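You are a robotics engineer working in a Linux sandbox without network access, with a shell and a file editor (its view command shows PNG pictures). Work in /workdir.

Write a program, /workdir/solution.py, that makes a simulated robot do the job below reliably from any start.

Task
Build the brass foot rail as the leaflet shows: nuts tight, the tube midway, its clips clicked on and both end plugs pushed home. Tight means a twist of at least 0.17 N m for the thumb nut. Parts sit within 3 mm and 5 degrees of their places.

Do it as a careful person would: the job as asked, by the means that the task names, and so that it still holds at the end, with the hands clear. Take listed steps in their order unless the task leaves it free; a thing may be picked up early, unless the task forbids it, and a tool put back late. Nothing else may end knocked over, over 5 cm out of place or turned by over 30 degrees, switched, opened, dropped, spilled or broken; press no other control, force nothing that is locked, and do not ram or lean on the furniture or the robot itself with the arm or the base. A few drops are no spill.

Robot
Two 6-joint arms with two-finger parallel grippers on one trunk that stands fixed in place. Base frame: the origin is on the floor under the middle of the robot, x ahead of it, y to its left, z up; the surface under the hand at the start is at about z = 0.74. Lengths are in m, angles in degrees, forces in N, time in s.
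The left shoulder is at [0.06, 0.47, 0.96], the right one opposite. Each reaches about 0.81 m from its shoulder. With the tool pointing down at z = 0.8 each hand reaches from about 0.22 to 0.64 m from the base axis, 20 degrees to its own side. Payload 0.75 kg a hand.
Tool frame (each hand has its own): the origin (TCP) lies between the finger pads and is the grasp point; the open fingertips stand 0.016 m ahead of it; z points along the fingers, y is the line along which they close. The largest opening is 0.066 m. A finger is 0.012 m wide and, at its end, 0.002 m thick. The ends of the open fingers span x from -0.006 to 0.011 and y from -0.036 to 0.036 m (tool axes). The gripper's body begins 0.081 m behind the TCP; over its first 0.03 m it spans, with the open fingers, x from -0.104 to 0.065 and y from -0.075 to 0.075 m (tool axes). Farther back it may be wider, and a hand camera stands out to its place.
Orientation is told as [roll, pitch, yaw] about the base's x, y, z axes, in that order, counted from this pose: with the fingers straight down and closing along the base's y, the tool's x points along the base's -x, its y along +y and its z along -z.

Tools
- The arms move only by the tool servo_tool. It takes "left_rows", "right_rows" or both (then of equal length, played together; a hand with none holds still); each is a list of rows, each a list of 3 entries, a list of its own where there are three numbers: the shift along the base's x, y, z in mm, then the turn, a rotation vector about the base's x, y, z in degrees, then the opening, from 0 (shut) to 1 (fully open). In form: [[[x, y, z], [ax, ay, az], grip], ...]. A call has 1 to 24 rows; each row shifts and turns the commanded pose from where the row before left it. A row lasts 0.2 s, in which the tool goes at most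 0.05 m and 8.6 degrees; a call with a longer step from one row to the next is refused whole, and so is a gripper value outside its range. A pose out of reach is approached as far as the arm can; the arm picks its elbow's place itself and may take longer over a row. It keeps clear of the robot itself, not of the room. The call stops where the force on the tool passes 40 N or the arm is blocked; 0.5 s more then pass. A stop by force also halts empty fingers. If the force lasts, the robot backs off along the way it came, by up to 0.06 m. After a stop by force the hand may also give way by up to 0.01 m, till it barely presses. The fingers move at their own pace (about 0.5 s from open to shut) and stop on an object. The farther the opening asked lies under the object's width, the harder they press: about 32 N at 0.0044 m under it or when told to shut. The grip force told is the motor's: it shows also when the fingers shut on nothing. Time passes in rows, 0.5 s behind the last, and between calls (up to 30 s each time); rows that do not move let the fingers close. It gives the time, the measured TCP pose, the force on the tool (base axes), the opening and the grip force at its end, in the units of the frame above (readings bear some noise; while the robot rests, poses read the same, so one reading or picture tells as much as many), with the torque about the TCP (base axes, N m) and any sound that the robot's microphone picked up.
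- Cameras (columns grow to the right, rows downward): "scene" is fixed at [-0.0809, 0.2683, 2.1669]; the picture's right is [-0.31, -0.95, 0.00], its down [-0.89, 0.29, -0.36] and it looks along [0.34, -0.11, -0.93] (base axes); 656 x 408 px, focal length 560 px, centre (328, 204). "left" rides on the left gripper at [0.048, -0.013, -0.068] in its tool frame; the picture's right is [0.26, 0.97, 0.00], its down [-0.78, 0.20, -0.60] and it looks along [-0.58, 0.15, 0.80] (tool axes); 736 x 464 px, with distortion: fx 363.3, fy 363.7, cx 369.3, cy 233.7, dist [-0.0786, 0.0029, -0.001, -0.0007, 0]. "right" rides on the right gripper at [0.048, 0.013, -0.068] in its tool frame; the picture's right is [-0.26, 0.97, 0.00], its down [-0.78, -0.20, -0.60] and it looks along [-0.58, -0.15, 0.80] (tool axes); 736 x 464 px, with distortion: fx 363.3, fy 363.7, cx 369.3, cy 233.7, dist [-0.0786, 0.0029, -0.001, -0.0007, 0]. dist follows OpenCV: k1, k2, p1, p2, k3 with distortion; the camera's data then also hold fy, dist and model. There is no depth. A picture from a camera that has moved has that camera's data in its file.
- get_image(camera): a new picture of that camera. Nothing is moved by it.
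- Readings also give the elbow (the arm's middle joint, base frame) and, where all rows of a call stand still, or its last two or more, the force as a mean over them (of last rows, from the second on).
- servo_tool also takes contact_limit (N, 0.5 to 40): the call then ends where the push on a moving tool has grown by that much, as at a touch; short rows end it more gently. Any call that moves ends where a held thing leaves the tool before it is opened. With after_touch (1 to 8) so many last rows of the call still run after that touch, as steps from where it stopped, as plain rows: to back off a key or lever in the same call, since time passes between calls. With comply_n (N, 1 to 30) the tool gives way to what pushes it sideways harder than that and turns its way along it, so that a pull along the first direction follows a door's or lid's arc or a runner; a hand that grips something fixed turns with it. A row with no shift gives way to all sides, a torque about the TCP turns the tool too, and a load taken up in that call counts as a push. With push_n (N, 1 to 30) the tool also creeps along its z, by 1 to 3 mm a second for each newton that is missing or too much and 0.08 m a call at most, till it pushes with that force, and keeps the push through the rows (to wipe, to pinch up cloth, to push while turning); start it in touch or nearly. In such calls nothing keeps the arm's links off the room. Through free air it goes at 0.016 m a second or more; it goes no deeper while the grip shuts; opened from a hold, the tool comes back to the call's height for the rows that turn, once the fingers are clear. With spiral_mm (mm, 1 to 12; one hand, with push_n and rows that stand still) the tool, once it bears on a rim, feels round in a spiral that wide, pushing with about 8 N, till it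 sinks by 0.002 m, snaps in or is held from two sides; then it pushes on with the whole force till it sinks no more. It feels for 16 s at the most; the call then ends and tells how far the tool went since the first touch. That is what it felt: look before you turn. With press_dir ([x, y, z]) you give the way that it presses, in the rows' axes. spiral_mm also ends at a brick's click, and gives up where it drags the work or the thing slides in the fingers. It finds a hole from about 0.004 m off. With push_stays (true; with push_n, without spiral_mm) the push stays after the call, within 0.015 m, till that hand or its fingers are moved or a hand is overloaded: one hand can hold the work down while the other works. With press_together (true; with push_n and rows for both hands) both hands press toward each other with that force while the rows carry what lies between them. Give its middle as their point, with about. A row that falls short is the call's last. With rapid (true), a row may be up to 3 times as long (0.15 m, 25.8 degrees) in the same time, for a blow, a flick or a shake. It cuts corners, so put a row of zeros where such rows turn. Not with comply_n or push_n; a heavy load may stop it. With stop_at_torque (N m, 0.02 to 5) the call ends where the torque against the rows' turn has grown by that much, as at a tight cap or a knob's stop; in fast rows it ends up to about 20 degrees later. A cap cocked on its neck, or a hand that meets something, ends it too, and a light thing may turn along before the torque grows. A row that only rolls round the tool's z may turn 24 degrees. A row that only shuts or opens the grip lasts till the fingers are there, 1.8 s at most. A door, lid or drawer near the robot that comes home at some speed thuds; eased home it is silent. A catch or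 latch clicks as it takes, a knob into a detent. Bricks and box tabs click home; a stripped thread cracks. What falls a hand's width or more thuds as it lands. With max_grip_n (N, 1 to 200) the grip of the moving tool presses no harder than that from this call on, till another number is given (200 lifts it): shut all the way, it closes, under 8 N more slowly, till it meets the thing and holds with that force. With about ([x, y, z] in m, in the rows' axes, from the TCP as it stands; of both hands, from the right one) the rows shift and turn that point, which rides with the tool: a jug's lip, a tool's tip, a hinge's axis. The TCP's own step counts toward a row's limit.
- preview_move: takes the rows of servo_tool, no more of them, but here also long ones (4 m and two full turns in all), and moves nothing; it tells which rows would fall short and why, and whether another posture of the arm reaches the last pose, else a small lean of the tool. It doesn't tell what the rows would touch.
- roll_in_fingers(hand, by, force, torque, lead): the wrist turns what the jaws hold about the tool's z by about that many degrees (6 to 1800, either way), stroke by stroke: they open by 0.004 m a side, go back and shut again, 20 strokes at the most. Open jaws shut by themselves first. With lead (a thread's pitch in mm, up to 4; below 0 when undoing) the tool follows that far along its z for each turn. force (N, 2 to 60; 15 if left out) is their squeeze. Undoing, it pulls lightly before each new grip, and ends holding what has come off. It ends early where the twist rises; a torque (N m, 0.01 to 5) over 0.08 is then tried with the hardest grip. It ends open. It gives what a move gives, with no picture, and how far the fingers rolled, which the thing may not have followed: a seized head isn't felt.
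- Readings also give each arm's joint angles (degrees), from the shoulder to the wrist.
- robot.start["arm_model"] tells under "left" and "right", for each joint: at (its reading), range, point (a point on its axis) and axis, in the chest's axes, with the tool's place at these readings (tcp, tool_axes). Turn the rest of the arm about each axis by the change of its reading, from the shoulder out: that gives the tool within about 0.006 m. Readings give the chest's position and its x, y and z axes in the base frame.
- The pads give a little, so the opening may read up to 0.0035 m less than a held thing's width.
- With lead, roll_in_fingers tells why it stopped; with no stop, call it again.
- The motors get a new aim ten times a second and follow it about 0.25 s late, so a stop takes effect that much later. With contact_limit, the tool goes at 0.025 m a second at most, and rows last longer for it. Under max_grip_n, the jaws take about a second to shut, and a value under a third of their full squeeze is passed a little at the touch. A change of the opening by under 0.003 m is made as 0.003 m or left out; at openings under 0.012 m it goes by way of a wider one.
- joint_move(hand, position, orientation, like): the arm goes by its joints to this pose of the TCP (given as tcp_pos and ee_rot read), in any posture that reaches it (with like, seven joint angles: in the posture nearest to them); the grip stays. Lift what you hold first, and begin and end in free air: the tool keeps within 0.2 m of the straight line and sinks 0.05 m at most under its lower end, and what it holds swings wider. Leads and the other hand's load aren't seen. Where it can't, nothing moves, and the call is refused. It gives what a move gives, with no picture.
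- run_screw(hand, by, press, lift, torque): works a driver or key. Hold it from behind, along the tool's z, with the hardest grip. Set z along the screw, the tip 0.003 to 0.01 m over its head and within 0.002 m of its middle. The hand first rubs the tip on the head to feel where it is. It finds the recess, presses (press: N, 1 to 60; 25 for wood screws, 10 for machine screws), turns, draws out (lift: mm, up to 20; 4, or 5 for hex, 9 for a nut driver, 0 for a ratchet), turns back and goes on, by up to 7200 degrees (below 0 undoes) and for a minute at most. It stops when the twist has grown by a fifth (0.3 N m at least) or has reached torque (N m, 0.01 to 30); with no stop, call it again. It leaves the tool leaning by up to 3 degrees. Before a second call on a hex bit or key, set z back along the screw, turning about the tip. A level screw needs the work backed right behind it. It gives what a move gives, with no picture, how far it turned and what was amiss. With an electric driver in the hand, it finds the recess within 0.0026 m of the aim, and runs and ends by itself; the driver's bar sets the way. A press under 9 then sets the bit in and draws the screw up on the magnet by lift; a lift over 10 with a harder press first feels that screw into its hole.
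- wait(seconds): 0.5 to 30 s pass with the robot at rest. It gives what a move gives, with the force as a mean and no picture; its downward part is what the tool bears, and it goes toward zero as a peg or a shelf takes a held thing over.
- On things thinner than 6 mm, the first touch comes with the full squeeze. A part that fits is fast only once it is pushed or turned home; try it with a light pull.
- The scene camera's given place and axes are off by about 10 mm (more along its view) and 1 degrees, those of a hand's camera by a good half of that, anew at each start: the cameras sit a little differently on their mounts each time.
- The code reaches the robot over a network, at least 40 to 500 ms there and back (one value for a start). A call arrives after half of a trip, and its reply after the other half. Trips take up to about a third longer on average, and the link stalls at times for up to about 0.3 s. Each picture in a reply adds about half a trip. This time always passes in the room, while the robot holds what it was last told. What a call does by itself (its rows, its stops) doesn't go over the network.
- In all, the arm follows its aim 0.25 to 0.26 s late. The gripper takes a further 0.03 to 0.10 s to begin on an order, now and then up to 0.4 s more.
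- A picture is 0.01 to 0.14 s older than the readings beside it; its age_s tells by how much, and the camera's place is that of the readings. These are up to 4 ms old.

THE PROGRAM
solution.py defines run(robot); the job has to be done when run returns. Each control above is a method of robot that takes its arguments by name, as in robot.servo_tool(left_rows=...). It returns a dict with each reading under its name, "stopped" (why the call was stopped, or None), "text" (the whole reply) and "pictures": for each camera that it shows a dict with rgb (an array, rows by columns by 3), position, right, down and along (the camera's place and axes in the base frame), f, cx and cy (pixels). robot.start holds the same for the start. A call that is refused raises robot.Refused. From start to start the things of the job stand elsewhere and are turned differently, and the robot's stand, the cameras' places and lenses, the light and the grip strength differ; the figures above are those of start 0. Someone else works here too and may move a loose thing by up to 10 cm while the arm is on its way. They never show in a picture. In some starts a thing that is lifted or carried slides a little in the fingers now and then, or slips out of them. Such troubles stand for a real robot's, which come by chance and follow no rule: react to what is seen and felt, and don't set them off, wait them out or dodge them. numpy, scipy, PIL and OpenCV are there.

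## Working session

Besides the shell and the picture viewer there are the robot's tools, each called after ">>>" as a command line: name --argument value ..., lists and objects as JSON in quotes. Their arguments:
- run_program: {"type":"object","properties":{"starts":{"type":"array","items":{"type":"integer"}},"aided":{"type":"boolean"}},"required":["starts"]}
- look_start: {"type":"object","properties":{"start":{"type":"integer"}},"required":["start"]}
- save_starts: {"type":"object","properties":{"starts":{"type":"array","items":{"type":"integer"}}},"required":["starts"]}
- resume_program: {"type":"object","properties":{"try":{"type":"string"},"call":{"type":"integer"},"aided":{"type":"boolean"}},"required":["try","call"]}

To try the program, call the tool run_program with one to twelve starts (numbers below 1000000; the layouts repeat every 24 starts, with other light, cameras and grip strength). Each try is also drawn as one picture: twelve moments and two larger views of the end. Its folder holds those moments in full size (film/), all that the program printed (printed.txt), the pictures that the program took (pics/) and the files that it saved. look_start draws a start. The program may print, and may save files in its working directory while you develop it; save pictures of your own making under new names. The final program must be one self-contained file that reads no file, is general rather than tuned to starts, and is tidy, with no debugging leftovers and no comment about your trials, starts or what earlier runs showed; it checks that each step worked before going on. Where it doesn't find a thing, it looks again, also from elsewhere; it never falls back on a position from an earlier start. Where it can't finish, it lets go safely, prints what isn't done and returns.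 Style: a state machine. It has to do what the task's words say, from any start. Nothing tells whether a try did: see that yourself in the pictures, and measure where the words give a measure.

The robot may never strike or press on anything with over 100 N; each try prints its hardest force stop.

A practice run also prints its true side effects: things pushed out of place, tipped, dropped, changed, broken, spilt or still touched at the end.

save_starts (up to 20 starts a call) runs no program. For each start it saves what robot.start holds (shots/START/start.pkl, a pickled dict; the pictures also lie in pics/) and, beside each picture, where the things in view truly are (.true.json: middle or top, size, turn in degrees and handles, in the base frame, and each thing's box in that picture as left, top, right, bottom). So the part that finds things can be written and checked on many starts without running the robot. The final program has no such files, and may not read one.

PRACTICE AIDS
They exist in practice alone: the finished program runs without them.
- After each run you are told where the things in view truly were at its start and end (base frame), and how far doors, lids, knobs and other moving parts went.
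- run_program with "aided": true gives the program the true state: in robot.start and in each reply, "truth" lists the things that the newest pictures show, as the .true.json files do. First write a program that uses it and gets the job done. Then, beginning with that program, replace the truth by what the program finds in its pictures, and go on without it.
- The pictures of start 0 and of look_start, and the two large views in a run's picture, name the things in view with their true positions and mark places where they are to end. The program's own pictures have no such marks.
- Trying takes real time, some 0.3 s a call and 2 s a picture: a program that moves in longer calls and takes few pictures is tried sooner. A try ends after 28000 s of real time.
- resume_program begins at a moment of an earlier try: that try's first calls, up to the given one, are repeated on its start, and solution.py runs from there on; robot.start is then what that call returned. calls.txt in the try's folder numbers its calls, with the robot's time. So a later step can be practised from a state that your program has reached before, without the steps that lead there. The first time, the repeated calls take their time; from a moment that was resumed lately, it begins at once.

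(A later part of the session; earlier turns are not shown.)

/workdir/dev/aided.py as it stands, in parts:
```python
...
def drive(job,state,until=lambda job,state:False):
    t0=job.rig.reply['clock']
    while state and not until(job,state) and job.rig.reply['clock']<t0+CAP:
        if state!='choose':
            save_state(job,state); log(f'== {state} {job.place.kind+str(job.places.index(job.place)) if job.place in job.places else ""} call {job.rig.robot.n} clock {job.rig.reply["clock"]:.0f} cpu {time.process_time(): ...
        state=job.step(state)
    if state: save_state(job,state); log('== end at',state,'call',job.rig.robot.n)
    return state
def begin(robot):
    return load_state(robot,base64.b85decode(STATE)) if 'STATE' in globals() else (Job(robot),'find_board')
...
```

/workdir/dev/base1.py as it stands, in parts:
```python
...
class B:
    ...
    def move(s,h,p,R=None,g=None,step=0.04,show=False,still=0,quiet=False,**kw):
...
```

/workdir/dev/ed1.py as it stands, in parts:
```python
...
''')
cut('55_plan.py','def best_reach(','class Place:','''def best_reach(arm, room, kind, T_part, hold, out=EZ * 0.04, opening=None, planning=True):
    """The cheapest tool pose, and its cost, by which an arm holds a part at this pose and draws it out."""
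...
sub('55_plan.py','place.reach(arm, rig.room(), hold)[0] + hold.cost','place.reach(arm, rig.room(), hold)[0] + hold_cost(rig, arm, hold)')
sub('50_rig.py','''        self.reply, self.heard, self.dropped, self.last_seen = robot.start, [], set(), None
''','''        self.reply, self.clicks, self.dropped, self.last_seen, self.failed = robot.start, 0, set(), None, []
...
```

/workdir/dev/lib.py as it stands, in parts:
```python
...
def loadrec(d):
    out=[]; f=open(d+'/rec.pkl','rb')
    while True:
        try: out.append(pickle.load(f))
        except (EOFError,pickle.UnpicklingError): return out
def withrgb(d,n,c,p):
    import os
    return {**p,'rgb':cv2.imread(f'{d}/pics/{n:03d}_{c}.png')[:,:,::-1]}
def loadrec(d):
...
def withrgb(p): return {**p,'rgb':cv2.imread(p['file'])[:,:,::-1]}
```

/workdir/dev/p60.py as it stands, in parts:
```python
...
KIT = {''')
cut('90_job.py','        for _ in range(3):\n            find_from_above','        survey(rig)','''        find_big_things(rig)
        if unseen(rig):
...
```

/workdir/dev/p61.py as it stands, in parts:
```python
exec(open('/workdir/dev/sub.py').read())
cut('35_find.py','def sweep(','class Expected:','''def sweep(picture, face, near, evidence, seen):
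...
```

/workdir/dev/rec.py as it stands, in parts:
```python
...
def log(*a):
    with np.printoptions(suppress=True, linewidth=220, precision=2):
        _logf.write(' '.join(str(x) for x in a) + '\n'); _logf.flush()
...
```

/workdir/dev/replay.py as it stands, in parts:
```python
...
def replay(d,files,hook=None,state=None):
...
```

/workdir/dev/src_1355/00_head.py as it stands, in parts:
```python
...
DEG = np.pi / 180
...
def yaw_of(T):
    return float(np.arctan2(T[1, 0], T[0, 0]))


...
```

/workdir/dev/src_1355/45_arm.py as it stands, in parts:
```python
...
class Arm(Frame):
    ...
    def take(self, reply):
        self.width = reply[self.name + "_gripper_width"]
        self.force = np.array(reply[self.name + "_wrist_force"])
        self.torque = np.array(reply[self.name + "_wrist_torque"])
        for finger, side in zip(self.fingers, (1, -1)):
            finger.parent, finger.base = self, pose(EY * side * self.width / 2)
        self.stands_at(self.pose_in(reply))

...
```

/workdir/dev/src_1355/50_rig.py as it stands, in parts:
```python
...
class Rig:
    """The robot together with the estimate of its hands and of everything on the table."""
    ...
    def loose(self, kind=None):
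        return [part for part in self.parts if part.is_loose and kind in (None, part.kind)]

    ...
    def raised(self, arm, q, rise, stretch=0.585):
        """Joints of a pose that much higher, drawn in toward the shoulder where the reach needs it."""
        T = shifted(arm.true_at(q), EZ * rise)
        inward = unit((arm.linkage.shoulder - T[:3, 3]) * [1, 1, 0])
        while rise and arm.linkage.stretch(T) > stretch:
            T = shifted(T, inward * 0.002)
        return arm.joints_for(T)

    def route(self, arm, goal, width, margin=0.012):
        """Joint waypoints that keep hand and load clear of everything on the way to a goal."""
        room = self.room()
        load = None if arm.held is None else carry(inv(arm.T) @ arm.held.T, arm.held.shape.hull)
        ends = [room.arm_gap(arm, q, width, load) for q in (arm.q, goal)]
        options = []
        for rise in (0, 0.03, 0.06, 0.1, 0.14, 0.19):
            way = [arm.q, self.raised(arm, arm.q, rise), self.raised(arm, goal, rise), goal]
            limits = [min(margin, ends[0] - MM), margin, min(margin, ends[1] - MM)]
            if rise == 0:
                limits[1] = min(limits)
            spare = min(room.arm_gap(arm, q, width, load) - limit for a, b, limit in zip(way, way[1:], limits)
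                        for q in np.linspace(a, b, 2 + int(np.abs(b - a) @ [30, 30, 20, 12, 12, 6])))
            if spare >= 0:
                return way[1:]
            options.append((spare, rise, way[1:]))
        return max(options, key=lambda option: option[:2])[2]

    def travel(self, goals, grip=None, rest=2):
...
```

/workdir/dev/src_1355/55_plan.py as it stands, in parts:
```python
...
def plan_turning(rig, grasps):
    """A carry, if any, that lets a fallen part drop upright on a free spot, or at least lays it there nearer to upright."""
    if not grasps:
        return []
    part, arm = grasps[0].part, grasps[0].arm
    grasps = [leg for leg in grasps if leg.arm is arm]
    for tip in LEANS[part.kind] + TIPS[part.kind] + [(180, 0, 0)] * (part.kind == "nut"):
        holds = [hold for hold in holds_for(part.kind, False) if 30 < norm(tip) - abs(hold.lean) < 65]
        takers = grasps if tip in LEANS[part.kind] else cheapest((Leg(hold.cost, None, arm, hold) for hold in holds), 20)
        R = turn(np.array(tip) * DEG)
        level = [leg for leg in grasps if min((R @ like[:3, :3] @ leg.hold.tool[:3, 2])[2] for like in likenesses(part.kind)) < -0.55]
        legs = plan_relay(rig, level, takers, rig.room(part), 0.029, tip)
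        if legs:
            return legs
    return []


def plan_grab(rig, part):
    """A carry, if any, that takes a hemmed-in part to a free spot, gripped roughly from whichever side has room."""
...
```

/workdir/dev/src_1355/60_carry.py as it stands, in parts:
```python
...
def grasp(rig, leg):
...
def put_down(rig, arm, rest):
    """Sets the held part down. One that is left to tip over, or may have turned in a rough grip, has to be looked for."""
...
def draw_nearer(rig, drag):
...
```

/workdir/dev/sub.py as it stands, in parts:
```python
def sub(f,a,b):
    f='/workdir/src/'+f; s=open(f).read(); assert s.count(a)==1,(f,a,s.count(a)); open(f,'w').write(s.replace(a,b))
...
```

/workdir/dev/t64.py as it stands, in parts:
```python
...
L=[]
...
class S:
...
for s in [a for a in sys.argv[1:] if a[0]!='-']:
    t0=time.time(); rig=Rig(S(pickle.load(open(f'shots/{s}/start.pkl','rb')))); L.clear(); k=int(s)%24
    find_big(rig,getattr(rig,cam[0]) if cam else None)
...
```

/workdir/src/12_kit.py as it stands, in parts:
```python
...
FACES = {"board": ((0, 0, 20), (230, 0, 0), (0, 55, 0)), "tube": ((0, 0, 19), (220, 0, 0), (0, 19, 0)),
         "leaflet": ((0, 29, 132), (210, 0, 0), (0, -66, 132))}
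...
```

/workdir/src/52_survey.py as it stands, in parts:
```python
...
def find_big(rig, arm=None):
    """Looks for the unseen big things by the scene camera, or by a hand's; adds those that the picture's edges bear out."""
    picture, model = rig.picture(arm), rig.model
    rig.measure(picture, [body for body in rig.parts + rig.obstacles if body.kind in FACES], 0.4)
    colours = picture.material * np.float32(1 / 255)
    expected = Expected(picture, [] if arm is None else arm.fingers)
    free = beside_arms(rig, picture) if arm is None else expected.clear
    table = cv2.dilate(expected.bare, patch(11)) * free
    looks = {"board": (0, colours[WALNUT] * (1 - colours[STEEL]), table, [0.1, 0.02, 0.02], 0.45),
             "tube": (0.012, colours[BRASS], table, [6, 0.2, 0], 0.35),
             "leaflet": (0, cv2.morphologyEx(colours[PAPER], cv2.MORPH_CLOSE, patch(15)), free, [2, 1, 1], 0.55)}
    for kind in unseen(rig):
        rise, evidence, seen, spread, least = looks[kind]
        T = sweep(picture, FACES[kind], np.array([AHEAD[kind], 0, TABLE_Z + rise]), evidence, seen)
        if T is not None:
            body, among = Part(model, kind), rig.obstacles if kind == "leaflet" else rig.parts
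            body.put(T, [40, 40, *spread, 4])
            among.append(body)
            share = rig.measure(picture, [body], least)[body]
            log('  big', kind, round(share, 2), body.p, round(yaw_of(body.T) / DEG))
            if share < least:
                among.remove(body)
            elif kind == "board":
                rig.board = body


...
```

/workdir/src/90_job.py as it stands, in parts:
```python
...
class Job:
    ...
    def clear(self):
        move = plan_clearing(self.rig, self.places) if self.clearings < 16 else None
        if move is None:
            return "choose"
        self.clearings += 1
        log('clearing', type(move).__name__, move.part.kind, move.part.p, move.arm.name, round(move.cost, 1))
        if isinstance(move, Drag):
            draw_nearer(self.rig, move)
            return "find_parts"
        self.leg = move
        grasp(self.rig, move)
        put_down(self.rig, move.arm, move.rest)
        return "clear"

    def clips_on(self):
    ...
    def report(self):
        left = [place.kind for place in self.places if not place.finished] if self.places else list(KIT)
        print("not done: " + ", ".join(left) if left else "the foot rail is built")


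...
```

```bash
cd /workdir && export OMP_NUM_THREADS=1 && sed -i 's/body.put(T, \[40, 40, \*spread, 4\])/body.put(T, [30, 30, *spread, 3])/; s/table, \[6, 0.2, 0\], 0.35)/table, [6, 0.2, 0], 0.42)/' src/52_survey.py && python3 - <<'E'
s=open('/workdir/dev/t64.py').read()
s=s.replace("rig=Rig(S(pickle.load(open(f'shots/{s}/start.pkl','rb')))); L.clear(); k=int(s)%24","rig=replay(s); L.clear(); k=int(s.split('start')[1])%24")
s=s.replace("cam=[a","""def replay(d):
    R=[e for e in loadrec(d) if e[0]!='note']; rb=S(R[0][2]); rig=Rig(rb)
    for n,a,r in R[1:]:
        if n=='get_image' and a['camera']=='scene':
            p=withrgb(r['pictures']['scene']); rb.get_image=lambda camera:{'pictures':{'scene':p}}; return rig
        if n!='get_image' and 'refused' not in r: rig.take(r)
cam=[a""")
open('/workdir/dev/t65.py','w').write(s)
E
(python3 dev/t65.py runs/03[45]_start* -a > v/s1.txt 2>&1 & python3 dev/t65.py runs/03[67]_start* -a > v/s2.txt 2>&1; wait); cat v/s1.txt v/s2.txt | grep "WRONG\|Error\|line\|NONE" | cut -c1-200; cat v/s1.txt v/s2.txt | wc -l;  python3 dev/t64.py 1011 1015 1038 1041 1053 -a
```

```text
runs/034_start12  board 11 -0  [0.73 0.56] tube NONE [0.35 0.51] leaflet 9 -0  [0.86 0.7 ] 1.4
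runs/034_start15  board NONE [0.58] tube 3 -0  [0.53 0.49] leaflet 4 -0  [0.87 0.68] 1.3
runs/034_start18  board NONE [0.54] tube 25 0  [0.52 0.55] leaflet 24 -0  [0.86 0.53] 1.4
runs/035_start1  board NONE [0.56] tube 23 -1  [0.52 0.49] leaflet 28 -1  [0.85 0.64] 1.4
runs/035_start12  board 11 -0  [0.73 0.56] tube NONE [0.22 0.51] leaflet 9 -0  [0.86 0.7 ] 1.3
runs/035_start20  board 4 0  [0.74 0.6 ] tube 4 0  [0.53 0.52] leaflet NONE [0.63] 1.3
runs/035_start22  board NONE [0.53] tube 19 -0  [0.63 0.41] leaflet 20 -1  [0.84 0.69] 1.3
runs/036_start1  board NONE [0.55] tube 23 -1  [0.52 0.49] leaflet 28 -1  [0.85 0.64] 1.3
runs/036_start12  board 11 -0  [0.73 0.56] tube NONE [0.35 0.51] leaflet 9 -0  [0.86 0.7 ] 1.4
runs/036_start20  board 4 0  [0.74 0.6 ] tube 4 0  [0.53 0.52] leaflet NONE [0.63] 1.4
runs/036_start22  board NONE [0.54] tube 19 -0  [0.62 0.41] leaflet 20 -1  [0.84 0.69] 1.5
runs/036_start7  board 26 -0  [0.7  0.58] tube NONE [0.2  0.59] leaflet 24 -1  [0.86 0.66] 1.5
runs/037_start116  board 6 -0  [0.77 0.63] tube 5 -1  [0.47 0.53] leaflet NONE [0.54] 1.4
runs/037_start119  board 6 -1  [0.72 0.53] tube NONE [0.42] leaflet 6 -1  [0.62 0.27] 1.3
48
1011  board 25 1  [0.77 0.62] tube NONE [0.56] leaflet 32 1  [0.81 0.67] 1.3
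1015  board 3 -0  [0.74 0.52] tube 9 -0  [0.56 0.49] leaflet 16 0  [0.84 0.65] 1.3
1038  board 11 0  [0.72 0.51] tube NONE [0.25] leaflet 13 1  [0.83 0.7 ] 1.3
1041  board 11 0  [0.67 0.54] tube 11 0  [0.58 0.53] leaflet 18 1  [0.82 0.68] 1.3
1053  board 16 1  [0.73 0.55] tube 21 1  [0.6  0.45] leaflet 14 2  [0.72 0.69] 1.3
```

```bash
cd /workdir && export OMP_NUM_THREADS=1 && cat > dev/p62.py <<'E'
exec(open('/workdir/dev/sub.py').read())
sub('50_rig.py','''        for rise in (0, 0.03, 0.06, 0.1, 0.14, 0.19):
            way = [arm.q, self.raised(arm, arm.q, rise), self.raised(arm, goal, rise), goal]''','''        for rise, stretch in [(rise, 0.585) for rise in (0, 0.03, 0.06, 0.1, 0.14, 0.19)] + [(0.08, 0.5), (0.14, 0.45), (0.2, 0.42)]:
            way = [arm.q, self.raised(arm, arm.q, rise, stretch), self.raised(arm, goal, rise, stretch), goal]''')
sub('50_rig.py','limits[1] = min(limits)','limits[1] = max(min(limits), 0)')
sub('50_rig.py','''            options.append((spare, rise, way[1:]))
''','''            options.append((spare, rise, way[1:]))
        log('  NO ROUTE', np.array(ends) * 1e3, np.array([o[0] for o in options]) * 1e3)
''')
sub('55_plan.py','''                return leg
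    return None''','''                return leg
        if cost == np.inf and not part.stands_on_table:
            for leg in plan_turning(rig, grasps) or plan_grab(rig, part):
                return leg
    return None''')
sub('90_job.py','''            draw_nearer(self.rig, move)
            return "find_parts"
        self.leg = move
        grasp(self.rig, move)
        put_down(self.rig, move.arm, move.rest)
        return "clear"
''','''            draw_nearer(self.rig, move)
        else:
            self.leg = move
            grasp(self.rig, move)
            put_down(self.rig, move.arm, move.rest)
        return "find_parts"
''')
E
python3 dev/p62.py; grep -n "def raised" -A8 src/50_rig.py; cat > dev/e23.py <<'E'
CAP=400
def run(robot):
    global find_big
    job,state=begin(robot); rig=job.rig
    k=int(abs(robot.start['right_tcp_pos'][0]+robot.start['left_tcp_pos'][1])*1e5)
    side=robot.start['pictures']['scene']['along'][2]>-.75
    old=find_big
    if not side:
        log('NO SCENE'); find_big=lambda rig,arm=None: arm and old(rig,arm)
    def until(job,state):
        if state=='clear':
            for b in rig.parts+rig.obstacles:
                if b.kind in FACES: log('END',b.kind,b.p*1e3,yaw_of(b.T)/DEG)
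            log('PARTS',sorted((p.kind,p.sure) for p in rig.loose()))
            return True
    drive(job,state,until); job.report()
E
python3 dev/build.py dev/e23.py
```

```text
203:    def raised(self, arm, q, rise, stretch=0.585):
204-        """Joints of a pose that much higher, drawn in toward the shoulder where the reach needs it."""
205-        T = shifted(arm.true_at(q), EZ * rise)
206-        inward = unit((arm.linkage.shoulder - T[:3, 3]) * [1, 1, 0])
207-        while rise and arm.linkage.stretch(T) > stretch:
208-            T = shifted(T, inward * 0.002)
209-        return arm.joints_for(T)
210-
211-    def route(self, arm, goal, width, margin=0.012):
```

>>> run_program --starts '[1011,1015,1038,1041,1053,119,1001,1002,1003,1018,1020,1027]' --aided true

```text
start 1011: the program ran to its end; ended at 50 s after 33 calls; force stops 0; side effects: none; picture: runs/042_start1011/film.png
truly, at the start (base frame, m): oak block middle [0.442, 0.43, 0.749], turned -114.0 degrees; rail bracket middle [0.307, -0.296, 0.766], turned -90.0 degrees; oak block middle [0.68, 0.492, 0.749], turned -120.0 degrees; rail bracket middle [0.583, -0.428, 0.766], turned 47.0 degrees; brass tube middle [0.33, 0.07, 0.771], turned 180.0 degrees; end plug middle [0.51, -0.24, 0.762], turned 165.0 degrees; end plug middle [0.429, -0.392, 0.762], turned -13.0 degrees; thumb nut middle [0.271, 0.227, 0.746], turned 142.0 degrees; thumb nut middle [0.407, 0.037, 0.746], turned 9.0 degrees; thumb nut middle [0.589, 0.149, 0.746], turned -11.0 degrees; thumb nut middle [0.271, 0.058, 0.746], turned -158.0 degrees; saddle clip middle [0.424, 0.273, 0.757], turned -112.0 degrees; saddle clip middle [0.545, 0.501, 0.757], turned 32.0 degrees; leaflet middle [0.744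, 0.139, 0.873], turned -92.0 degrees
truly, at the end (base frame, m): oak block middle [0.442, 0.43, 0.749], turned -114.0 degrees; rail bracket middle [0.307, -0.296, 0.766], turned -90.0 degrees; oak block middle [0.68, 0.492, 0.749], turned -120.0 degrees; rail bracket middle [0.583, -0.428, 0.766], turned 47.0 degrees; brass tube middle [0.33, 0.07, 0.771], turned 180.0 degrees; end plug middle [0.51, -0.24, 0.762], turned 165.0 degrees; end plug middle [0.429, -0.392, 0.762], turned -13.0 degrees; saddle clip middle [0.424, 0.273, 0.757], turned -112.0 degrees; saddle clip middle [0.545, 0.501, 0.757], turned 32.0 degrees; leaflet middle [0.744, 0.139, 0.873], turned -92.0 degrees

start 1015: the program ran to its end; ended at 42 s after 26 calls; force stops 0; side effects: none; picture: runs/042_start1015/film.png
truly, at the start (base frame, m): oak block middle [0.344, 0.322, 0.749], turned 17.0 degrees; rail bracket middle [0.358, -0.424, 0.766], turned -93.0 degrees; oak block middle [0.497, 0.287, 0.749], turned -73.0 degrees; rail bracket middle [0.482, -0.407, 0.766], turned -71.0 degrees; brass tube middle [0.38, -0.08, 0.771], turned 180.0 degrees; end plug middle [0.639, -0.433, 0.762], turned -84.0 degrees; end plug middle [0.566, -0.543, 0.762], turned -17.0 degrees; thumb nut middle [0.441, -0.274, 0.746], turned 74.0 degrees; thumb nut middle [0.437, -0.03, 0.746], turned -112.0 degrees; thumb nut middle [0.584, -0.376, 0.746], turned -65.0 degrees; thumb nut middle [0.317, -0.307, 0.746], turned -101.0 degrees; saddle clip middle [0.693, 0.229, 0.757], turned -139.0 degrees; saddle clip middle [0.73, 0.344, 0.757], turned 14.0 degrees
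truly, at the end (base frame, m): oak block middle [0.344, 0.322, 0.749], turned 17.0 degrees; rail bracket middle [0.358, -0.424, 0.766], turned -93.0 degrees; oak block middle [0.497, 0.287, 0.749], turned -73.0 degrees; rail bracket middle [0.482, -0.407, 0.766], turned -71.0 degrees; brass tube middle [0.38, -0.08, 0.771], turned 180.0 degrees; end plug middle [0.639, -0.433, 0.762], turned -84.0 degrees; end plug middle [0.566, -0.543, 0.762], turned -17.0 degrees; thumb nut middle [0.441, -0.274, 0.746], turned 74.0 degrees; thumb nut middle [0.437, -0.03, 0.746], turned -112.0 degrees; thumb nut middle [0.584, -0.376, 0.746], turned -65.0 degrees; thumb nut middle [0.317, -0.307, 0.746], turned -101.0 degrees; saddle clip middle [0.693, 0.229, 0.757], turned -139.0 degrees; saddle clip middle [0.73, 0.344, 0.757], turned 14.0 degrees; leaflet middle [0.789, -0.07, 0.873], turned -106.0 degrees

start 1038: the program ran to its end; ended at 55 s after 33 calls; force stops 0; side effects: none; picture: runs/042_start1038/film.png
truly, at the start (base frame, m): oak block middle [0.41, 0.335, 0.749], turned -20.0 degrees; rail bracket middle [0.354, -0.374, 0.766], turned 58.0 degrees; oak block middle [0.449, 0.455, 0.749], turned 157.0 degrees; rail bracket middle [0.523, -0.269, 0.766], turned 13.0 degrees; brass tube middle [0.38, 0.02, 0.771], turned 180.0 degrees; end plug middle [0.64, -0.273, 0.762], turned -34.0 degrees; end plug middle [0.465, -0.415, 0.762], turned -134.0 degrees; thumb nut middle [0.457, -0.058, 0.746], turned -55.0 degrees; thumb nut middle [0.33, 0.158, 0.746], turned 42.0 degrees; thumb nut middle [0.476, -0.19, 0.746], turned 163.0 degrees; thumb nut middle [0.627, -0.081, 0.746], turned 146.0 degrees; saddle clip middle [0.526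, 0.293, 0.757], turned -169.0 degrees; saddle clip middle [0.6, 0.39, 0.757], turned -176.0 degrees
truly, at the end (base frame, m): oak block middle [0.41, 0.335, 0.749], turned -20.0 degrees; rail bracket middle [0.354, -0.374, 0.766], turned 58.0 degrees; oak block middle [0.449, 0.455, 0.749], turned 157.0 degrees; rail bracket middle [0.523, -0.269, 0.766], turned 13.0 degrees; brass tube middle [0.38, 0.02, 0.771], turned 180.0 degrees; end plug middle [0.64, -0.273, 0.762], turned -34.0 degrees; end plug middle [0.465, -0.415, 0.762], turned -134.0 degrees; thumb nut middle [0.457, -0.058, 0.746], turned -55.0 degrees; thumb nut middle [0.33, 0.158, 0.746], turned 42.0 degrees; thumb nut middle [0.476, -0.19, 0.746], turned 163.0 degrees; saddle clip middle [0.526, 0.293, 0.757], turned -169.0 degrees; saddle clip middle [0.6, 0.39, 0.757], turned -176.0 degrees; leaflet middle [0.821, 0.076, 0.873], turned -94.0 degrees

start 1041: the program ran to its end; ended at 110 s after 82 calls; force stops 0; side effects: none; picture: runs/042_start1041/film.png
truly, at the start (base frame, m): oak block middle [0.392, 0.429, 0.749], turned 0.0 degrees; rail bracket middle [0.635, -0.364, 0.766], turned 103.0 degrees; oak block middle [0.372, 0.274, 0.749], turned -91.0 degrees; rail bracket middle [0.306, -0.294, 0.766], turned 120.0 degrees; brass tube middle [0.28, 0.02, 0.771], turned -180.0 degrees; end plug middle [0.499, -0.289, 0.762], turned -101.0 degrees; end plug middle [0.316, -0.42, 0.762], turned -88.0 degrees; thumb nut middle [0.229, 0.016, 0.746], turned -89.0 degrees; thumb nut middle [0.333, -0.052, 0.746], turned 180.0 degrees; thumb nut middle [0.386, -0.043, 0.746], turned -55.0 degrees; thumb nut middle [0.527, -0.344, 0.746], turned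 -105.0 degrees; saddle clip middle [0.449, 0.285, 0.757], turned -25.0 degrees; saddle clip middle [0.561, 0.337, 0.757], turned 149.0 degrees; leaflet middle [0.689, 0.015, 0.873], turned -94.0 degrees
truly, at the end (base frame, m): oak block middle [0.392, 0.429, 0.749], turned 0.0 degrees; rail bracket middle [0.635, -0.364, 0.766], turned 103.0 degrees; oak block middle [0.372, 0.274, 0.749], turned -91.0 degrees; rail bracket middle [0.306, -0.294, 0.766], turned 120.0 degrees; brass tube middle [0.28, 0.02, 0.771], turned -180.0 degrees; end plug middle [0.499, -0.289, 0.762], turned -101.0 degrees; end plug middle [0.316, -0.42, 0.762], turned -88.0 degrees; thumb nut middle [0.229, 0.016, 0.746], turned -89.0 degrees; thumb nut middle [0.333, -0.052, 0.746], turned 180.0 degrees; thumb nut middle [0.386, -0.043, 0.746], turned -55.0 degrees; saddle clip middle [0.449, 0.285, 0.757], turned -25.0 degrees; saddle clip middle [0.561, 0.337, 0.757], turned 149.0 degrees; leaflet middle [0.689, 0.015, 0.873], turned -94.0 degrees

start 1053: the program ran to its end; ended at 39 s after 27 calls; force stops 0; side effects: none; picture: runs/042_start1053/film.png
truly, at the start (base frame, m): oak block middle [0.341, 0.434, 0.749], turned -100.0 degrees; rail bracket middle [0.308, -0.304, 0.766], turned -50.0 degrees; oak block middle [0.537, 0.351, 0.749], turned -167.0 degrees; rail bracket middle [0.517, -0.248, 0.766], turned -125.0 degrees; brass tube middle [0.33, 0.07, 0.771], turned 180.0 degrees; end plug middle [0.595, -0.051, 0.762], turned 148.0 degrees; end plug middle [0.666, -0.379, 0.762], turned 39.0 degrees; thumb nut middle [0.619, 0.048, 0.746], turned 165.0 degrees; thumb nut middle [0.388, 0.041, 0.746], turned -69.0 degrees;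 thumb nut middle [0.399, -0.047, 0.746], turned 94.0 degrees; thumb nut middle [0.275, 0.074, 0.746], turned -68.0 degrees; saddle clip middle [0.408, 0.166, 0.757], turned -40.0 degrees; saddle clip middle [0.545, 0.454, 0.757], turned -12.0 degrees
truly, at the end (base frame, m): oak block middle [0.341, 0.434, 0.749], turned -100.0 degrees; rail bracket middle [0.308, -0.304, 0.766], turned -50.0 degrees; oak block middle [0.537, 0.351, 0.749], turned -167.0 degrees; rail bracket middle [0.517, -0.248, 0.766], turned -125.0 degrees; brass tube middle [0.33, 0.07, 0.771], turned 180.0 degrees; end plug middle [0.595, -0.051, 0.762], turned 148.0 degrees; end plug middle [0.666, -0.379, 0.762], turned 39.0 degrees; thumb nut middle [0.388, 0.041, 0.746], turned -69.0 degrees; thumb nut middle [0.399, -0.047, 0.746], turned 94.0 degrees; thumb nut middle [0.275, 0.074, 0.746], turned -68.0 degrees; saddle clip middle [0.408, 0.166, 0.757], turned -40.0 degrees; saddle clip middle [0.545, 0.454, 0.757], turned -12.0 degrees; leaflet middle [0.76, 0.118, 0.873], turned -95.0 degrees

start 119: the program ran to its end; ended at 43 s after 29 calls; force stops 0; side effects: none; picture: runs/042_start119/film.png
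truly, at the start (base frame, m): oak block middle [0.342, 0.397, 0.749], turned -84.0 degrees; rail bracket middle [0.331, -0.26, 0.766], turned 4.0 degrees; oak block middle [0.685, 0.373, 0.749], turned 142.0 degrees; rail bracket middle [0.404, -0.099, 0.766], turned -94.0 degrees; brass tube middle [0.33, 0.07, 0.771], turned 180.0 degrees; end plug middle [0.564, -0.196, 0.762], turned -24.0 degrees; end plug middle [0.505, -0.346, 0.762], turned 138.0 degrees; thumb nut middle [0.273, 0.299, 0.746], turned 177.0 degrees; thumb nut middle [0.437, 0.287, 0.746], turned -110.0 degrees; thumb nut middle [0.277, 0.018, 0.746], turned -44.0 degrees; thumb nut middle [0.589, -0.019, 0.746], turned -104.0 degrees; saddle clip middle [0.499, 0.365, 0.757], turned -131.0 degrees; saddle clip middle [0.424, 0.45, 0.757], turned -105.0 degrees
truly, at the end (base frame, m): oak block middle [0.342, 0.397, 0.749], turned -84.0 degrees; rail bracket middle [0.331, -0.26, 0.766], turned 4.0 degrees; oak block middle [0.685, 0.373, 0.749], turned 142.0 degrees; rail bracket middle [0.404, -0.099, 0.766], turned -94.0 degrees; brass tube middle [0.33, 0.07, 0.771], turned 180.0 degrees; end plug middle [0.564, -0.196, 0.762], turned -24.0 degrees; end plug middle [0.505, -0.346, 0.762], turned 138.0 degrees; thumb nut middle [0.273, 0.299, 0.746], turned 177.0 degrees; thumb nut middle [0.437, 0.287, 0.746], turned -110.0 degrees; thumb nut middle [0.277, 0.018, 0.746], turned -44.0 degrees; thumb nut middle [0.589, -0.019, 0.746], turned -104.0 degrees; saddle clip middle [0.499, 0.365, 0.757], turned -131.0 degrees; saddle clip middle [0.424, 0.45, 0.757], turned -105.0 degrees

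start 1001: the program ran to its end; ended at 44 s after 29 calls; force stops 0; side effects: none; picture: runs/042_start1001/film.png
truly, at the start (base frame, m): oak block middle [0.333, 0.488, 0.749], turned 113.0 degrees; rail bracket middle [0.318, -0.221, 0.766], turned 22.0 degrees; oak block middle [0.56, 0.376, 0.749], turned -56.0 degrees; rail bracket middle [0.47, -0.229, 0.766], turned 68.0 degrees; brass tube middle [0.33, 0.07, 0.771], turned 180.0 degrees; end plug middle [0.727, -0.176, 0.762], turned 83.0 degrees; end plug middle [0.559, -0.353, 0.762], turned 51.0 degrees; thumb nut middle [0.404, 0.113, 0.746], turned 177.0 degrees; thumb nut middle [0.379, 0.239, 0.746], turned 12.0 degrees; thumb nut middle [0.594, 0.181, 0.746], turned -70.0 degrees; thumb nut middle [0.616, -0.231, 0.746], turned 90.0 degrees; saddle clip middle [0.413, 0.169, 0.757], turned 78.0 degrees; saddle clip middle [0.432, 0.456, 0.757], turned -84.0 degrees
truly, at the end (base frame, m): oak block middle [0.333, 0.488, 0.749], turned 113.0 degrees; rail bracket middle [0.318, -0.221, 0.766], turned 22.0 degrees; oak block middle [0.56, 0.376, 0.749], turned -56.0 degrees; rail bracket middle [0.47, -0.229, 0.766], turned 68.0 degrees; brass tube middle [0.33, 0.07, 0.771], turned 180.0 degrees; end plug middle [0.727, -0.176, 0.762], turned 83.0 degrees; end plug middle [0.559, -0.353, 0.762], turned 51.0 degrees; thumb nut middle [0.404, 0.113, 0.746], turned 177.0 degrees; thumb nut middle [0.379, 0.239, 0.746], turned 12.0 degrees; thumb nut middle [0.594, 0.181, 0.746], turned -70.0 degrees; thumb nut middle [0.616, -0.231, 0.746], turned 90.0 degrees; saddle clip middle [0.413, 0.169, 0.757], turned 78.0 degrees; saddle clip middle [0.432, 0.456,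 0.757], turned -84.0 degrees; leaflet middle [0.774, 0.123, 0.873], turned -98.0 degrees

start 1002: the program ran to its end; ended at 50 s after 28 calls; force stops 0; side effects: none; picture: runs/042_start1002/film.png
truly, at the start (base frame, m): oak block middle [0.338, 0.222, 0.749], turned -136.0 degrees; rail bracket middle [0.305, -0.512, 0.766], turned -115.0 degrees; oak block middle [0.723, 0.229, 0.749], turned 111.0 degrees; rail bracket middle [0.663, -0.554, 0.766], turned -2.0 degrees; brass tube middle [0.33, -0.13, 0.771], turned 180.0 degrees; end plug middle [0.548, -0.435, 0.762], turned -104.0 degrees; end plug middle [0.399, -0.485, 0.762], turned 33.0 degrees; thumb nut middle [0.264, 0.029, 0.746], turned 173.0 degrees; thumb nut middle [0.602, -0.071, 0.746], turned -96.0 degrees; thumb nut middle [0.614, -0.206, 0.746], turned 112.0 degrees; thumb nut middle [0.438, -0.086, 0.746], turned 54.0 degrees; saddle clip middle [0.447, 0.111, 0.757], turned 167.0 degrees; saddle clip middle [0.416, 0.339, 0.757], turned -29.0 degrees
truly, at the end (base frame, m): oak block middle [0.338, 0.222, 0.749], turned -136.0 degrees; rail bracket middle [0.305, -0.512, 0.766], turned -115.0 degrees; oak block middle [0.723, 0.229, 0.749], turned 111.0 degrees; rail bracket middle [0.663, -0.554, 0.766], turned -2.0 degrees; brass tube middle [0.33, -0.13, 0.771], turned 180.0 degrees; end plug middle [0.548, -0.435, 0.762], turned -104.0 degrees; end plug middle [0.399, -0.485, 0.762], turned 33.0 degrees; thumb nut middle [0.264, 0.029, 0.746], turned 173.0 degrees; thumb nut middle [0.602, -0.071, 0.746], turned -96.0 degrees; thumb nut middle [0.614, -0.206, 0.746], turned 112.0 degrees; thumb nut middle [0.438, -0.086, 0.746], turned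 54.0 degrees; saddle clip middle [0.447, 0.111, 0.757], turned 167.0 degrees; saddle clip middle [0.416, 0.339, 0.757], turned -29.0 degrees; leaflet middle [0.785, -0.102, 0.873], turned -78.0 degrees

start 1003: the program ran to its end; ended at 67 s after 32 calls; force stops 0; side effects: none; picture: runs/042_start1003/film.png
truly, at the start (base frame, m): oak block middle [0.39, 0.366, 0.749], turned -95.0 degrees; rail bracket middle [0.414, -0.427, 0.766], turned 90.0 degrees; oak block middle [0.623, 0.303, 0.749], turned -104.0 degrees; rail bracket middle [0.529, -0.367, 0.766], turned -7.0 degrees; brass tube middle [0.43, -0.03, 0.771], turned 180.0 degrees; end plug middle [0.755, -0.224, 0.762], turned 75.0 degrees; end plug middle [0.589, -0.441, 0.762], turned -164.0 degrees; thumb nut middle [0.534, 0.075, 0.746], turned -150.0 degrees; thumb nut middle [0.531, 0.136, 0.746], turned -153.0 degrees; thumb nut middle [0.378, 0.131, 0.746], turned 5.0 degrees; thumb nut middle [0.663, -0.279, 0.746], turned -46.0 degrees; saddle clip middle [0.534, 0.202, 0.757], turned -52.0 degrees; saddle clip middle [0.501, 0.399, 0.757], turned 41.0 degrees
truly, at the end (base frame, m): oak block middle [0.39, 0.366, 0.749], turned -95.0 degrees; rail bracket middle [0.414, -0.427, 0.766], turned 90.0 degrees; oak block middle [0.623, 0.303, 0.749], turned -104.0 degrees; rail bracket middle [0.529, -0.367, 0.766], turned -7.0 degrees; brass tube middle [0.43, -0.03, 0.771], turned 180.0 degrees; end plug middle [0.755, -0.224, 0.762], turned 75.0 degrees; end plug middle [0.589, -0.441, 0.762], turned -164.0 degrees; thumb nut middle [0.534, 0.075, 0.746], turned -150.0 degrees; thumb nut middle [0.531, 0.136, 0.746], turned -153.0 degrees; thumb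 nut middle [0.378, 0.131, 0.746], turned 5.0 degrees; thumb nut middle [0.663, -0.279, 0.746], turned -46.0 degrees; saddle clip middle [0.534, 0.202, 0.757], turned -52.0 degrees; saddle clip middle [0.501, 0.399, 0.757], turned 41.0 degrees

start 1018: the program ran to its end; ended at 65 s after 41 calls; force stops 0; side effects: none; picture: runs/042_start1018/film.png
truly, at the start (base frame, m): oak block middle [0.407, 0.362, 0.749], turned 87.0 degrees; rail bracket middle [0.644, -0.363, 0.766], turned 140.0 degrees; oak block middle [0.503, 0.306, 0.749], turned -96.0 degrees; rail bracket middle [0.392, -0.36, 0.766], turned -115.0 degrees; brass tube middle [0.43, -0.03, 0.771], turned 180.0 degrees; end plug middle [0.683, -0.202, 0.762], turned -1.0 degrees; end plug middle [0.63, -0.519, 0.762], turned 93.0 degrees; thumb nut middle [0.568, 0.215, 0.746], turned -159.0 degrees; thumb nut middle [0.496, -0.199, 0.746], turned -153.0 degrees; thumb nut middle [0.503, 0.2, 0.746], turned -27.0 degrees; thumb nut middle [0.51, -0.086, 0.746], turned -22.0 degrees; saddle clip middle [0.699, 0.307, 0.757], turned -172.0 degrees; saddle clip middle [0.699, 0.473, 0.757], turned 130.0 degrees
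truly, at the end (base frame, m): oak block middle [0.407, 0.362, 0.749], turned 87.0 degrees; rail bracket middle [0.644, -0.363, 0.766], turned 140.0 degrees; oak block middle [0.503, 0.306, 0.749], turned -96.0 degrees; rail bracket middle [0.392, -0.36, 0.766], turned -115.0 degrees; brass tube middle [0.43, -0.03, 0.771], turned 180.0 degrees; end plug middle [0.683, -0.202, 0.762], turned -1.0 degrees; end plug middle [0.63, -0.519, 0.762], turned 93.0 degrees; thumb nut middle [0.568, 0.215, 0.746], turned -159.0 degrees; thumb nut middle [0.496, -0.199, 0.746], turned -153.0 degrees; thumb nut middle [0.503, 0.2, 0.746], turned -27.0 degrees; thumb nut middle [0.51, -0.086, 0.746], turned -22.0 degrees; saddle clip middle [0.699, 0.307, 0.757], turned -172.0 degrees; saddle clip middle [0.699, 0.473, 0.757], turned 130.0 degrees; leaflet middle [0.832, -0.111, 0.873], turned -91.0 degrees

start 1020: the program ran to its end; ended at 62 s after 36 calls; force stops 0; side effects: none; picture: runs/042_start1020/film.png
truly, at the start (base frame, m): oak block middle [0.312, 0.19, 0.749], turned -89.0 degrees; rail bracket middle [0.306, -0.463, 0.766], turned 127.0 degrees; oak block middle [0.446, 0.227, 0.749], turned 144.0 degrees; rail bracket middle [0.441, -0.478, 0.766], turned 85.0 degrees; brass tube middle [0.33, -0.13, 0.771], turned -180.0 degrees; end plug middle [0.592, -0.325, 0.762], turned 11.0 degrees; end plug middle [0.614, -0.453, 0.762], turned -18.0 degrees; thumb nut middle [0.423, -0.301, 0.746], turned -135.0 degrees; thumb nut middle [0.274, 0.05, 0.746], turned 93.0 degrees; thumb nut middle [0.254, -0.005, 0.746], turned -102.0 degrees; thumb nut middle [0.265, -0.195, 0.746], turned -116.0 degrees; saddle clip middle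 [0.72, 0.235, 0.757], turned 158.0 degrees; saddle clip middle [0.566, 0.237, 0.757], turned -26.0 degrees; leaflet middle [0.743, -0.05, 0.873], turned -90.0 degrees
truly, at the end (base frame, m): oak block middle [0.312, 0.19, 0.749], turned -89.0 degrees; rail bracket middle [0.306, -0.463, 0.766], turned 127.0 degrees; oak block middle [0.446, 0.227, 0.749], turned 144.0 degrees; rail bracket middle [0.441, -0.478, 0.766], turned 85.0 degrees; brass tube middle [0.33, -0.13, 0.771], turned -180.0 degrees; end plug middle [0.592, -0.325, 0.762], turned 11.0 degrees; end plug middle [0.614, -0.453, 0.762], turned -18.0 degrees; thumb nut middle [0.423, -0.301, 0.746], turned -135.0 degrees; thumb nut middle [0.274, 0.05, 0.746], turned 93.0 degrees; thumb nut middle [0.254, -0.005, 0.746], turned -102.0 degrees; thumb nut middle [0.265, -0.195, 0.746], turned -116.0 degrees; saddle clip middle [0.72, 0.235, 0.757], turned 158.0 degrees; saddle clip middle [0.566, 0.237, 0.757], turned -26.0 degrees

start 1027: the program ran to its end; ended at 47 s after 36 calls; force stops 0; side effects: none; picture: runs/042_start1027/film.png
truly, at the start (base frame, m): oak block middle [0.39, 0.366, 0.749], turned -95.0 degrees; rail bracket middle [0.414, -0.427, 0.766], turned 90.0 degrees; oak block middle [0.623, 0.303, 0.749], turned -104.0 degrees; rail bracket middle [0.529, -0.367, 0.766], turned -7.0 degrees; brass tube middle [0.43, -0.03, 0.771], turned 180.0 degrees; end plug middle [0.755, -0.224, 0.762], turned 75.0 degrees; end plug middle [0.589, -0.441, 0.762], turned -164.0 degrees; thumb nut middle [0.534, 0.075, 0.746], turned -150.0 degrees; thumb nut middle [0.531, 0.136, 0.746], turned -153.0 degrees; thumb nut middle [0.378, 0.131, 0.746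], turned 5.0 degrees; thumb nut middle [0.663, -0.279, 0.746], turned -46.0 degrees; saddle clip middle [0.534, 0.202, 0.757], turned -52.0 degrees; saddle clip middle [0.501, 0.399, 0.757], turned 41.0 degrees
truly, at the end (base frame, m): oak block middle [0.39, 0.366, 0.749], turned -95.0 degrees; rail bracket middle [0.414, -0.427, 0.766], turned 90.0 degrees; oak block middle [0.623, 0.303, 0.749], turned -104.0 degrees; rail bracket middle [0.529, -0.367, 0.766], turned -7.0 degrees; brass tube middle [0.43, -0.03, 0.771], turned 180.0 degrees; end plug middle [0.755, -0.224, 0.762], turned 75.0 degrees; end plug middle [0.589, -0.441, 0.762], turned -164.0 degrees; thumb nut middle [0.534, 0.075, 0.746], turned -150.0 degrees; thumb nut middle [0.531, 0.136, 0.746], turned -153.0 degrees; thumb nut middle [0.378, 0.131, 0.746], turned 5.0 degrees; thumb nut middle [0.663, -0.279, 0.746], turned -46.0 degrees; saddle clip middle [0.534, 0.202, 0.757], turned -52.0 degrees; saddle clip middle [0.501, 0.399, 0.757], turned 41.0 degrees
```

```bash
cd /workdir
for d in runs/042_start*; do echo "-- $d"; grep "sweep\|big\|^END\|NO ROUTE\|Traceback\|: the\|search\|examine" $d/log.txt | cut -c1-90 | uniq -c | sed 's/^ *//; s/^1 //' | tr '\n' ';' | sed 's/  */ /g' | cut -c1-900; echo; grep -c "False" $d/log.txt; done
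```

```text
-- runs/042_start1001
 sweep 0.57; big board 0.76 [0.51 0.07 0.74] 87; sweep 0.37; sweep 0.39; big leaflet 0.82 [0.77 0.11 0.74] 78; sweep 0.39; sweep 0.63; big tube 0.62 [0.33 0.07 0.75] 89;END board [513.52 69.45 740.18] 90.09000103912294;END tube [333.17 69.55 751.53] 90.05918914598888;END leaflet [776.81 123.19 741.61] 81.88346411989612;

0
-- runs/042_start1002
 sweep 0.44; sweep 0.46; sweep 0.67; sweep 0.6; big board 0.74 [ 0.51 -0.12 0.74] 91;2 sweep 0.3; big leaflet 0.84 [ 0.78 -0.09 0.74] 104; sweep 0.61; big tube 0.61 [ 0.33 -0.13 0.75] 90;END board [ 510.62 -130.72 740.18] 90.14374544409708;END tube [ 330.26 -130.79 751.29] 90.13921843397604;END leaflet [ 784.52 -101.4 739.82] 101.73024691449484;

0
-- runs/042_start1003
 sweep 0.49; big board 0.73 [ 0.61 -0.03 0.74] 89; sweep 0.55; sweep 0.41; sweep 0.65; big tube 0.56 [ 0.43 -0.03 0.75] 88; sweep 0.36; big leaflet 0.3 [0.86 0.17 0.74] 48; sweep 0.54; sweep 0.5; sweep 0.55; sweep 0.51; big leaflet 0.79 [0.85 0.04 0.74] 100;END board [614.5 -35.16 740.13] 89.49762121148771;END tube [433.99 -33.4 751.23] 89.46691429594398;END leaflet [855.41 45.03 740.05] 101.42384274954563;

0
-- runs/042_start1011
2 sweep 0.25; sweep 0.34; sweep 0.57; sweep 0.33; sweep 0.47; big leaflet 0.8 [0.75 0.17 0.74] 91;2 sweep 0.25; sweep 0.54; sweep 0.5; sweep 0.6; big board 0.74 [0.5 0.08 0.74] 91; sweep 0.59; sweep 0.66; big tube 0.62 [0.33 0.07 0.75] 90;END board [503.66 75.9 740.18] 90.97484527802611;END tube [323.5 73.16 751.11] 90.93229443051318;END leaflet [735.41 148.44 740.94] 88.75679259938626;

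0
-- runs/042_start1015
 sweep 0.5; big board 0.73 [ 0.56 -0.09 0.74] 90; sweep 0.49; big tube 0.59 [ 0.38 -0.09 0.75] 90; sweep 0.57; sweep 0.53; sweep 0.67; big leaflet 0.84 [ 0.78 -0.05 0.74] 74;END board [564.99 -80.26 740.22] 90.10202561756674;END tube [384.84 -80.35 751.29] 90.06694997941831;END leaflet [794.01 -68.81 740.01] 73.68065800629913;

0
-- runs/042_start1018
 sweep 0.51; big board 0.69 [ 0.62 -0.02 0.74] 90; sweep 0.38; sweep 0.62; sweep 0.65; big tube 0.52 [ 0.43 -0.02 0.74] 89; sweep 0.25; sweep 0.41; sweep 0.62; sweep 0.59; sweep 0.45;find_board: the leaflet can't be seen; sweep 0.58; sweep 0.49; big leaflet 0.71 [ 0.83 -0.11 0.74] 88;END board [613.29 -28.75 740.21] 89.96433291340199;END tube [432.76 -28.14 751.6 ] 89.94950267276583;END leaflet [ 834.43 -109.55 739.74] 88.43685029322607;

0
-- runs/042_start1020
 sweep 0.42; sweep 0.54; sweep 0.59; sweep 0.62; big board 0.77 [ 0.51 -0.12 0.74] 92; sweep 0.42; sweep 0.44; big leaflet 0.76 [ 0.74 -0.04 0.74] 90; sweep 0.42; big tube 0.08 [0.32 0.05 0.75] 96; sweep 0.64; big tube 0.71 [ 0.33 -0.13 0.75] 91; examine block [309.87 189.31 749.06] 3 pictures 10 options [([0.312, 0.19, 0.749], -89.0;END board [ 509.1 -131.05 740.22] 90.08656203281546;END tube [ 328.84 -131.12 751.12] 90.11382958053196;END leaflet [741.82 -50.18 740.07] 90.21388262112552;

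0
-- runs/042_start1027
 sweep 0.42; big board 0.7 [ 0.61 -0.03 0.74] 90; sweep 0.54; sweep 0.37; big leaflet 0.82 [0.85 0.05 0.74] 103; sweep 0.67; big tube 0.56 [ 0.44 -0.02 0.75] 90;4 search ['block'];END board [614.3 -30.92 740.31] 89.7422051010762;END tube [434. -30.05 751.25] 89.72865128555817;END leaflet [855.36 50.28 738.77] 101.73213449021887;

0
-- runs/042_start1038
2 sweep 0.25; sweep 0.45; sweep 0.5; big board 0.76 [0.57 0.02 0.74] 89; sweep 0.43; sweep 0.47; big leaflet 0.76 [0.83 0.08 0.74] 84; sweep 0.25; sweep 0.66; sweep 0.25; sweep 0.54; big tube 0.59 [0.38 0.03 0.75] 90;END board [562.21 19.96 740.23] 89.94283629474978;END tube [382.13 20.65 750.7 ] 89.92764306573682;END leaflet [821.42 75.77 741.36] 86.16609896643186;

0
-- runs/042_start1041
 sweep 0.54; big board 0.66 [0.45 0.01 0.74] 90; sweep 0.53; big tube 0.58 [0.27 0.01 0.75] 90; sweep 0.44; sweep 0.51; sweep 0.68; big leaflet 0.82 [0.67 0.02 0.74] 87;22 search ['nut'];END board [456.69 15.35 740.45] 89.68405787955223;END tube [276.5 16.69 751.81] 89.67169171390753;END leaflet [685.19 9.12 739.65] 85.89614673571295;

0
-- runs/042_start1053
 sweep 0.25; sweep 0.4; big tube 0.62 [0.35 0.06 0.75] 91; sweep 0.45; sweep 0.59; big board 0.75 [0.51 0.07 0.74] 91; sweep 0.47; big leaflet 0.79 [0.76 0.12 0.74] 85;END tube [336.1 68.6 750.76] 90.30694657062517;END board [516.24 69.27 740.16] 90.3095262022633;END leaflet [765.3 118.63 740.34] 85.74840704692008;

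0
-- runs/042_start119
 sweep 0.53; big board 0.72 [0.52 0.07 0.74] 89; sweep 0.42; sweep 0.27; big leaflet 0.62 [0.75 0.06 0.74] 94; sweep 0.47; sweep 0.44; big tube 0.43 [ 0.34 -0.05 0.74] 90; sweep 0.47; big tube 0.61 [0.34 0.06 0.74] 89;END board [512.24 63.83 740.18] 89.46119530416196;END tube [336.72 55.19 741.57] 89.16768755222688;END leaflet [751.14 47.24 739.44] 93.70523395036466;

0
```

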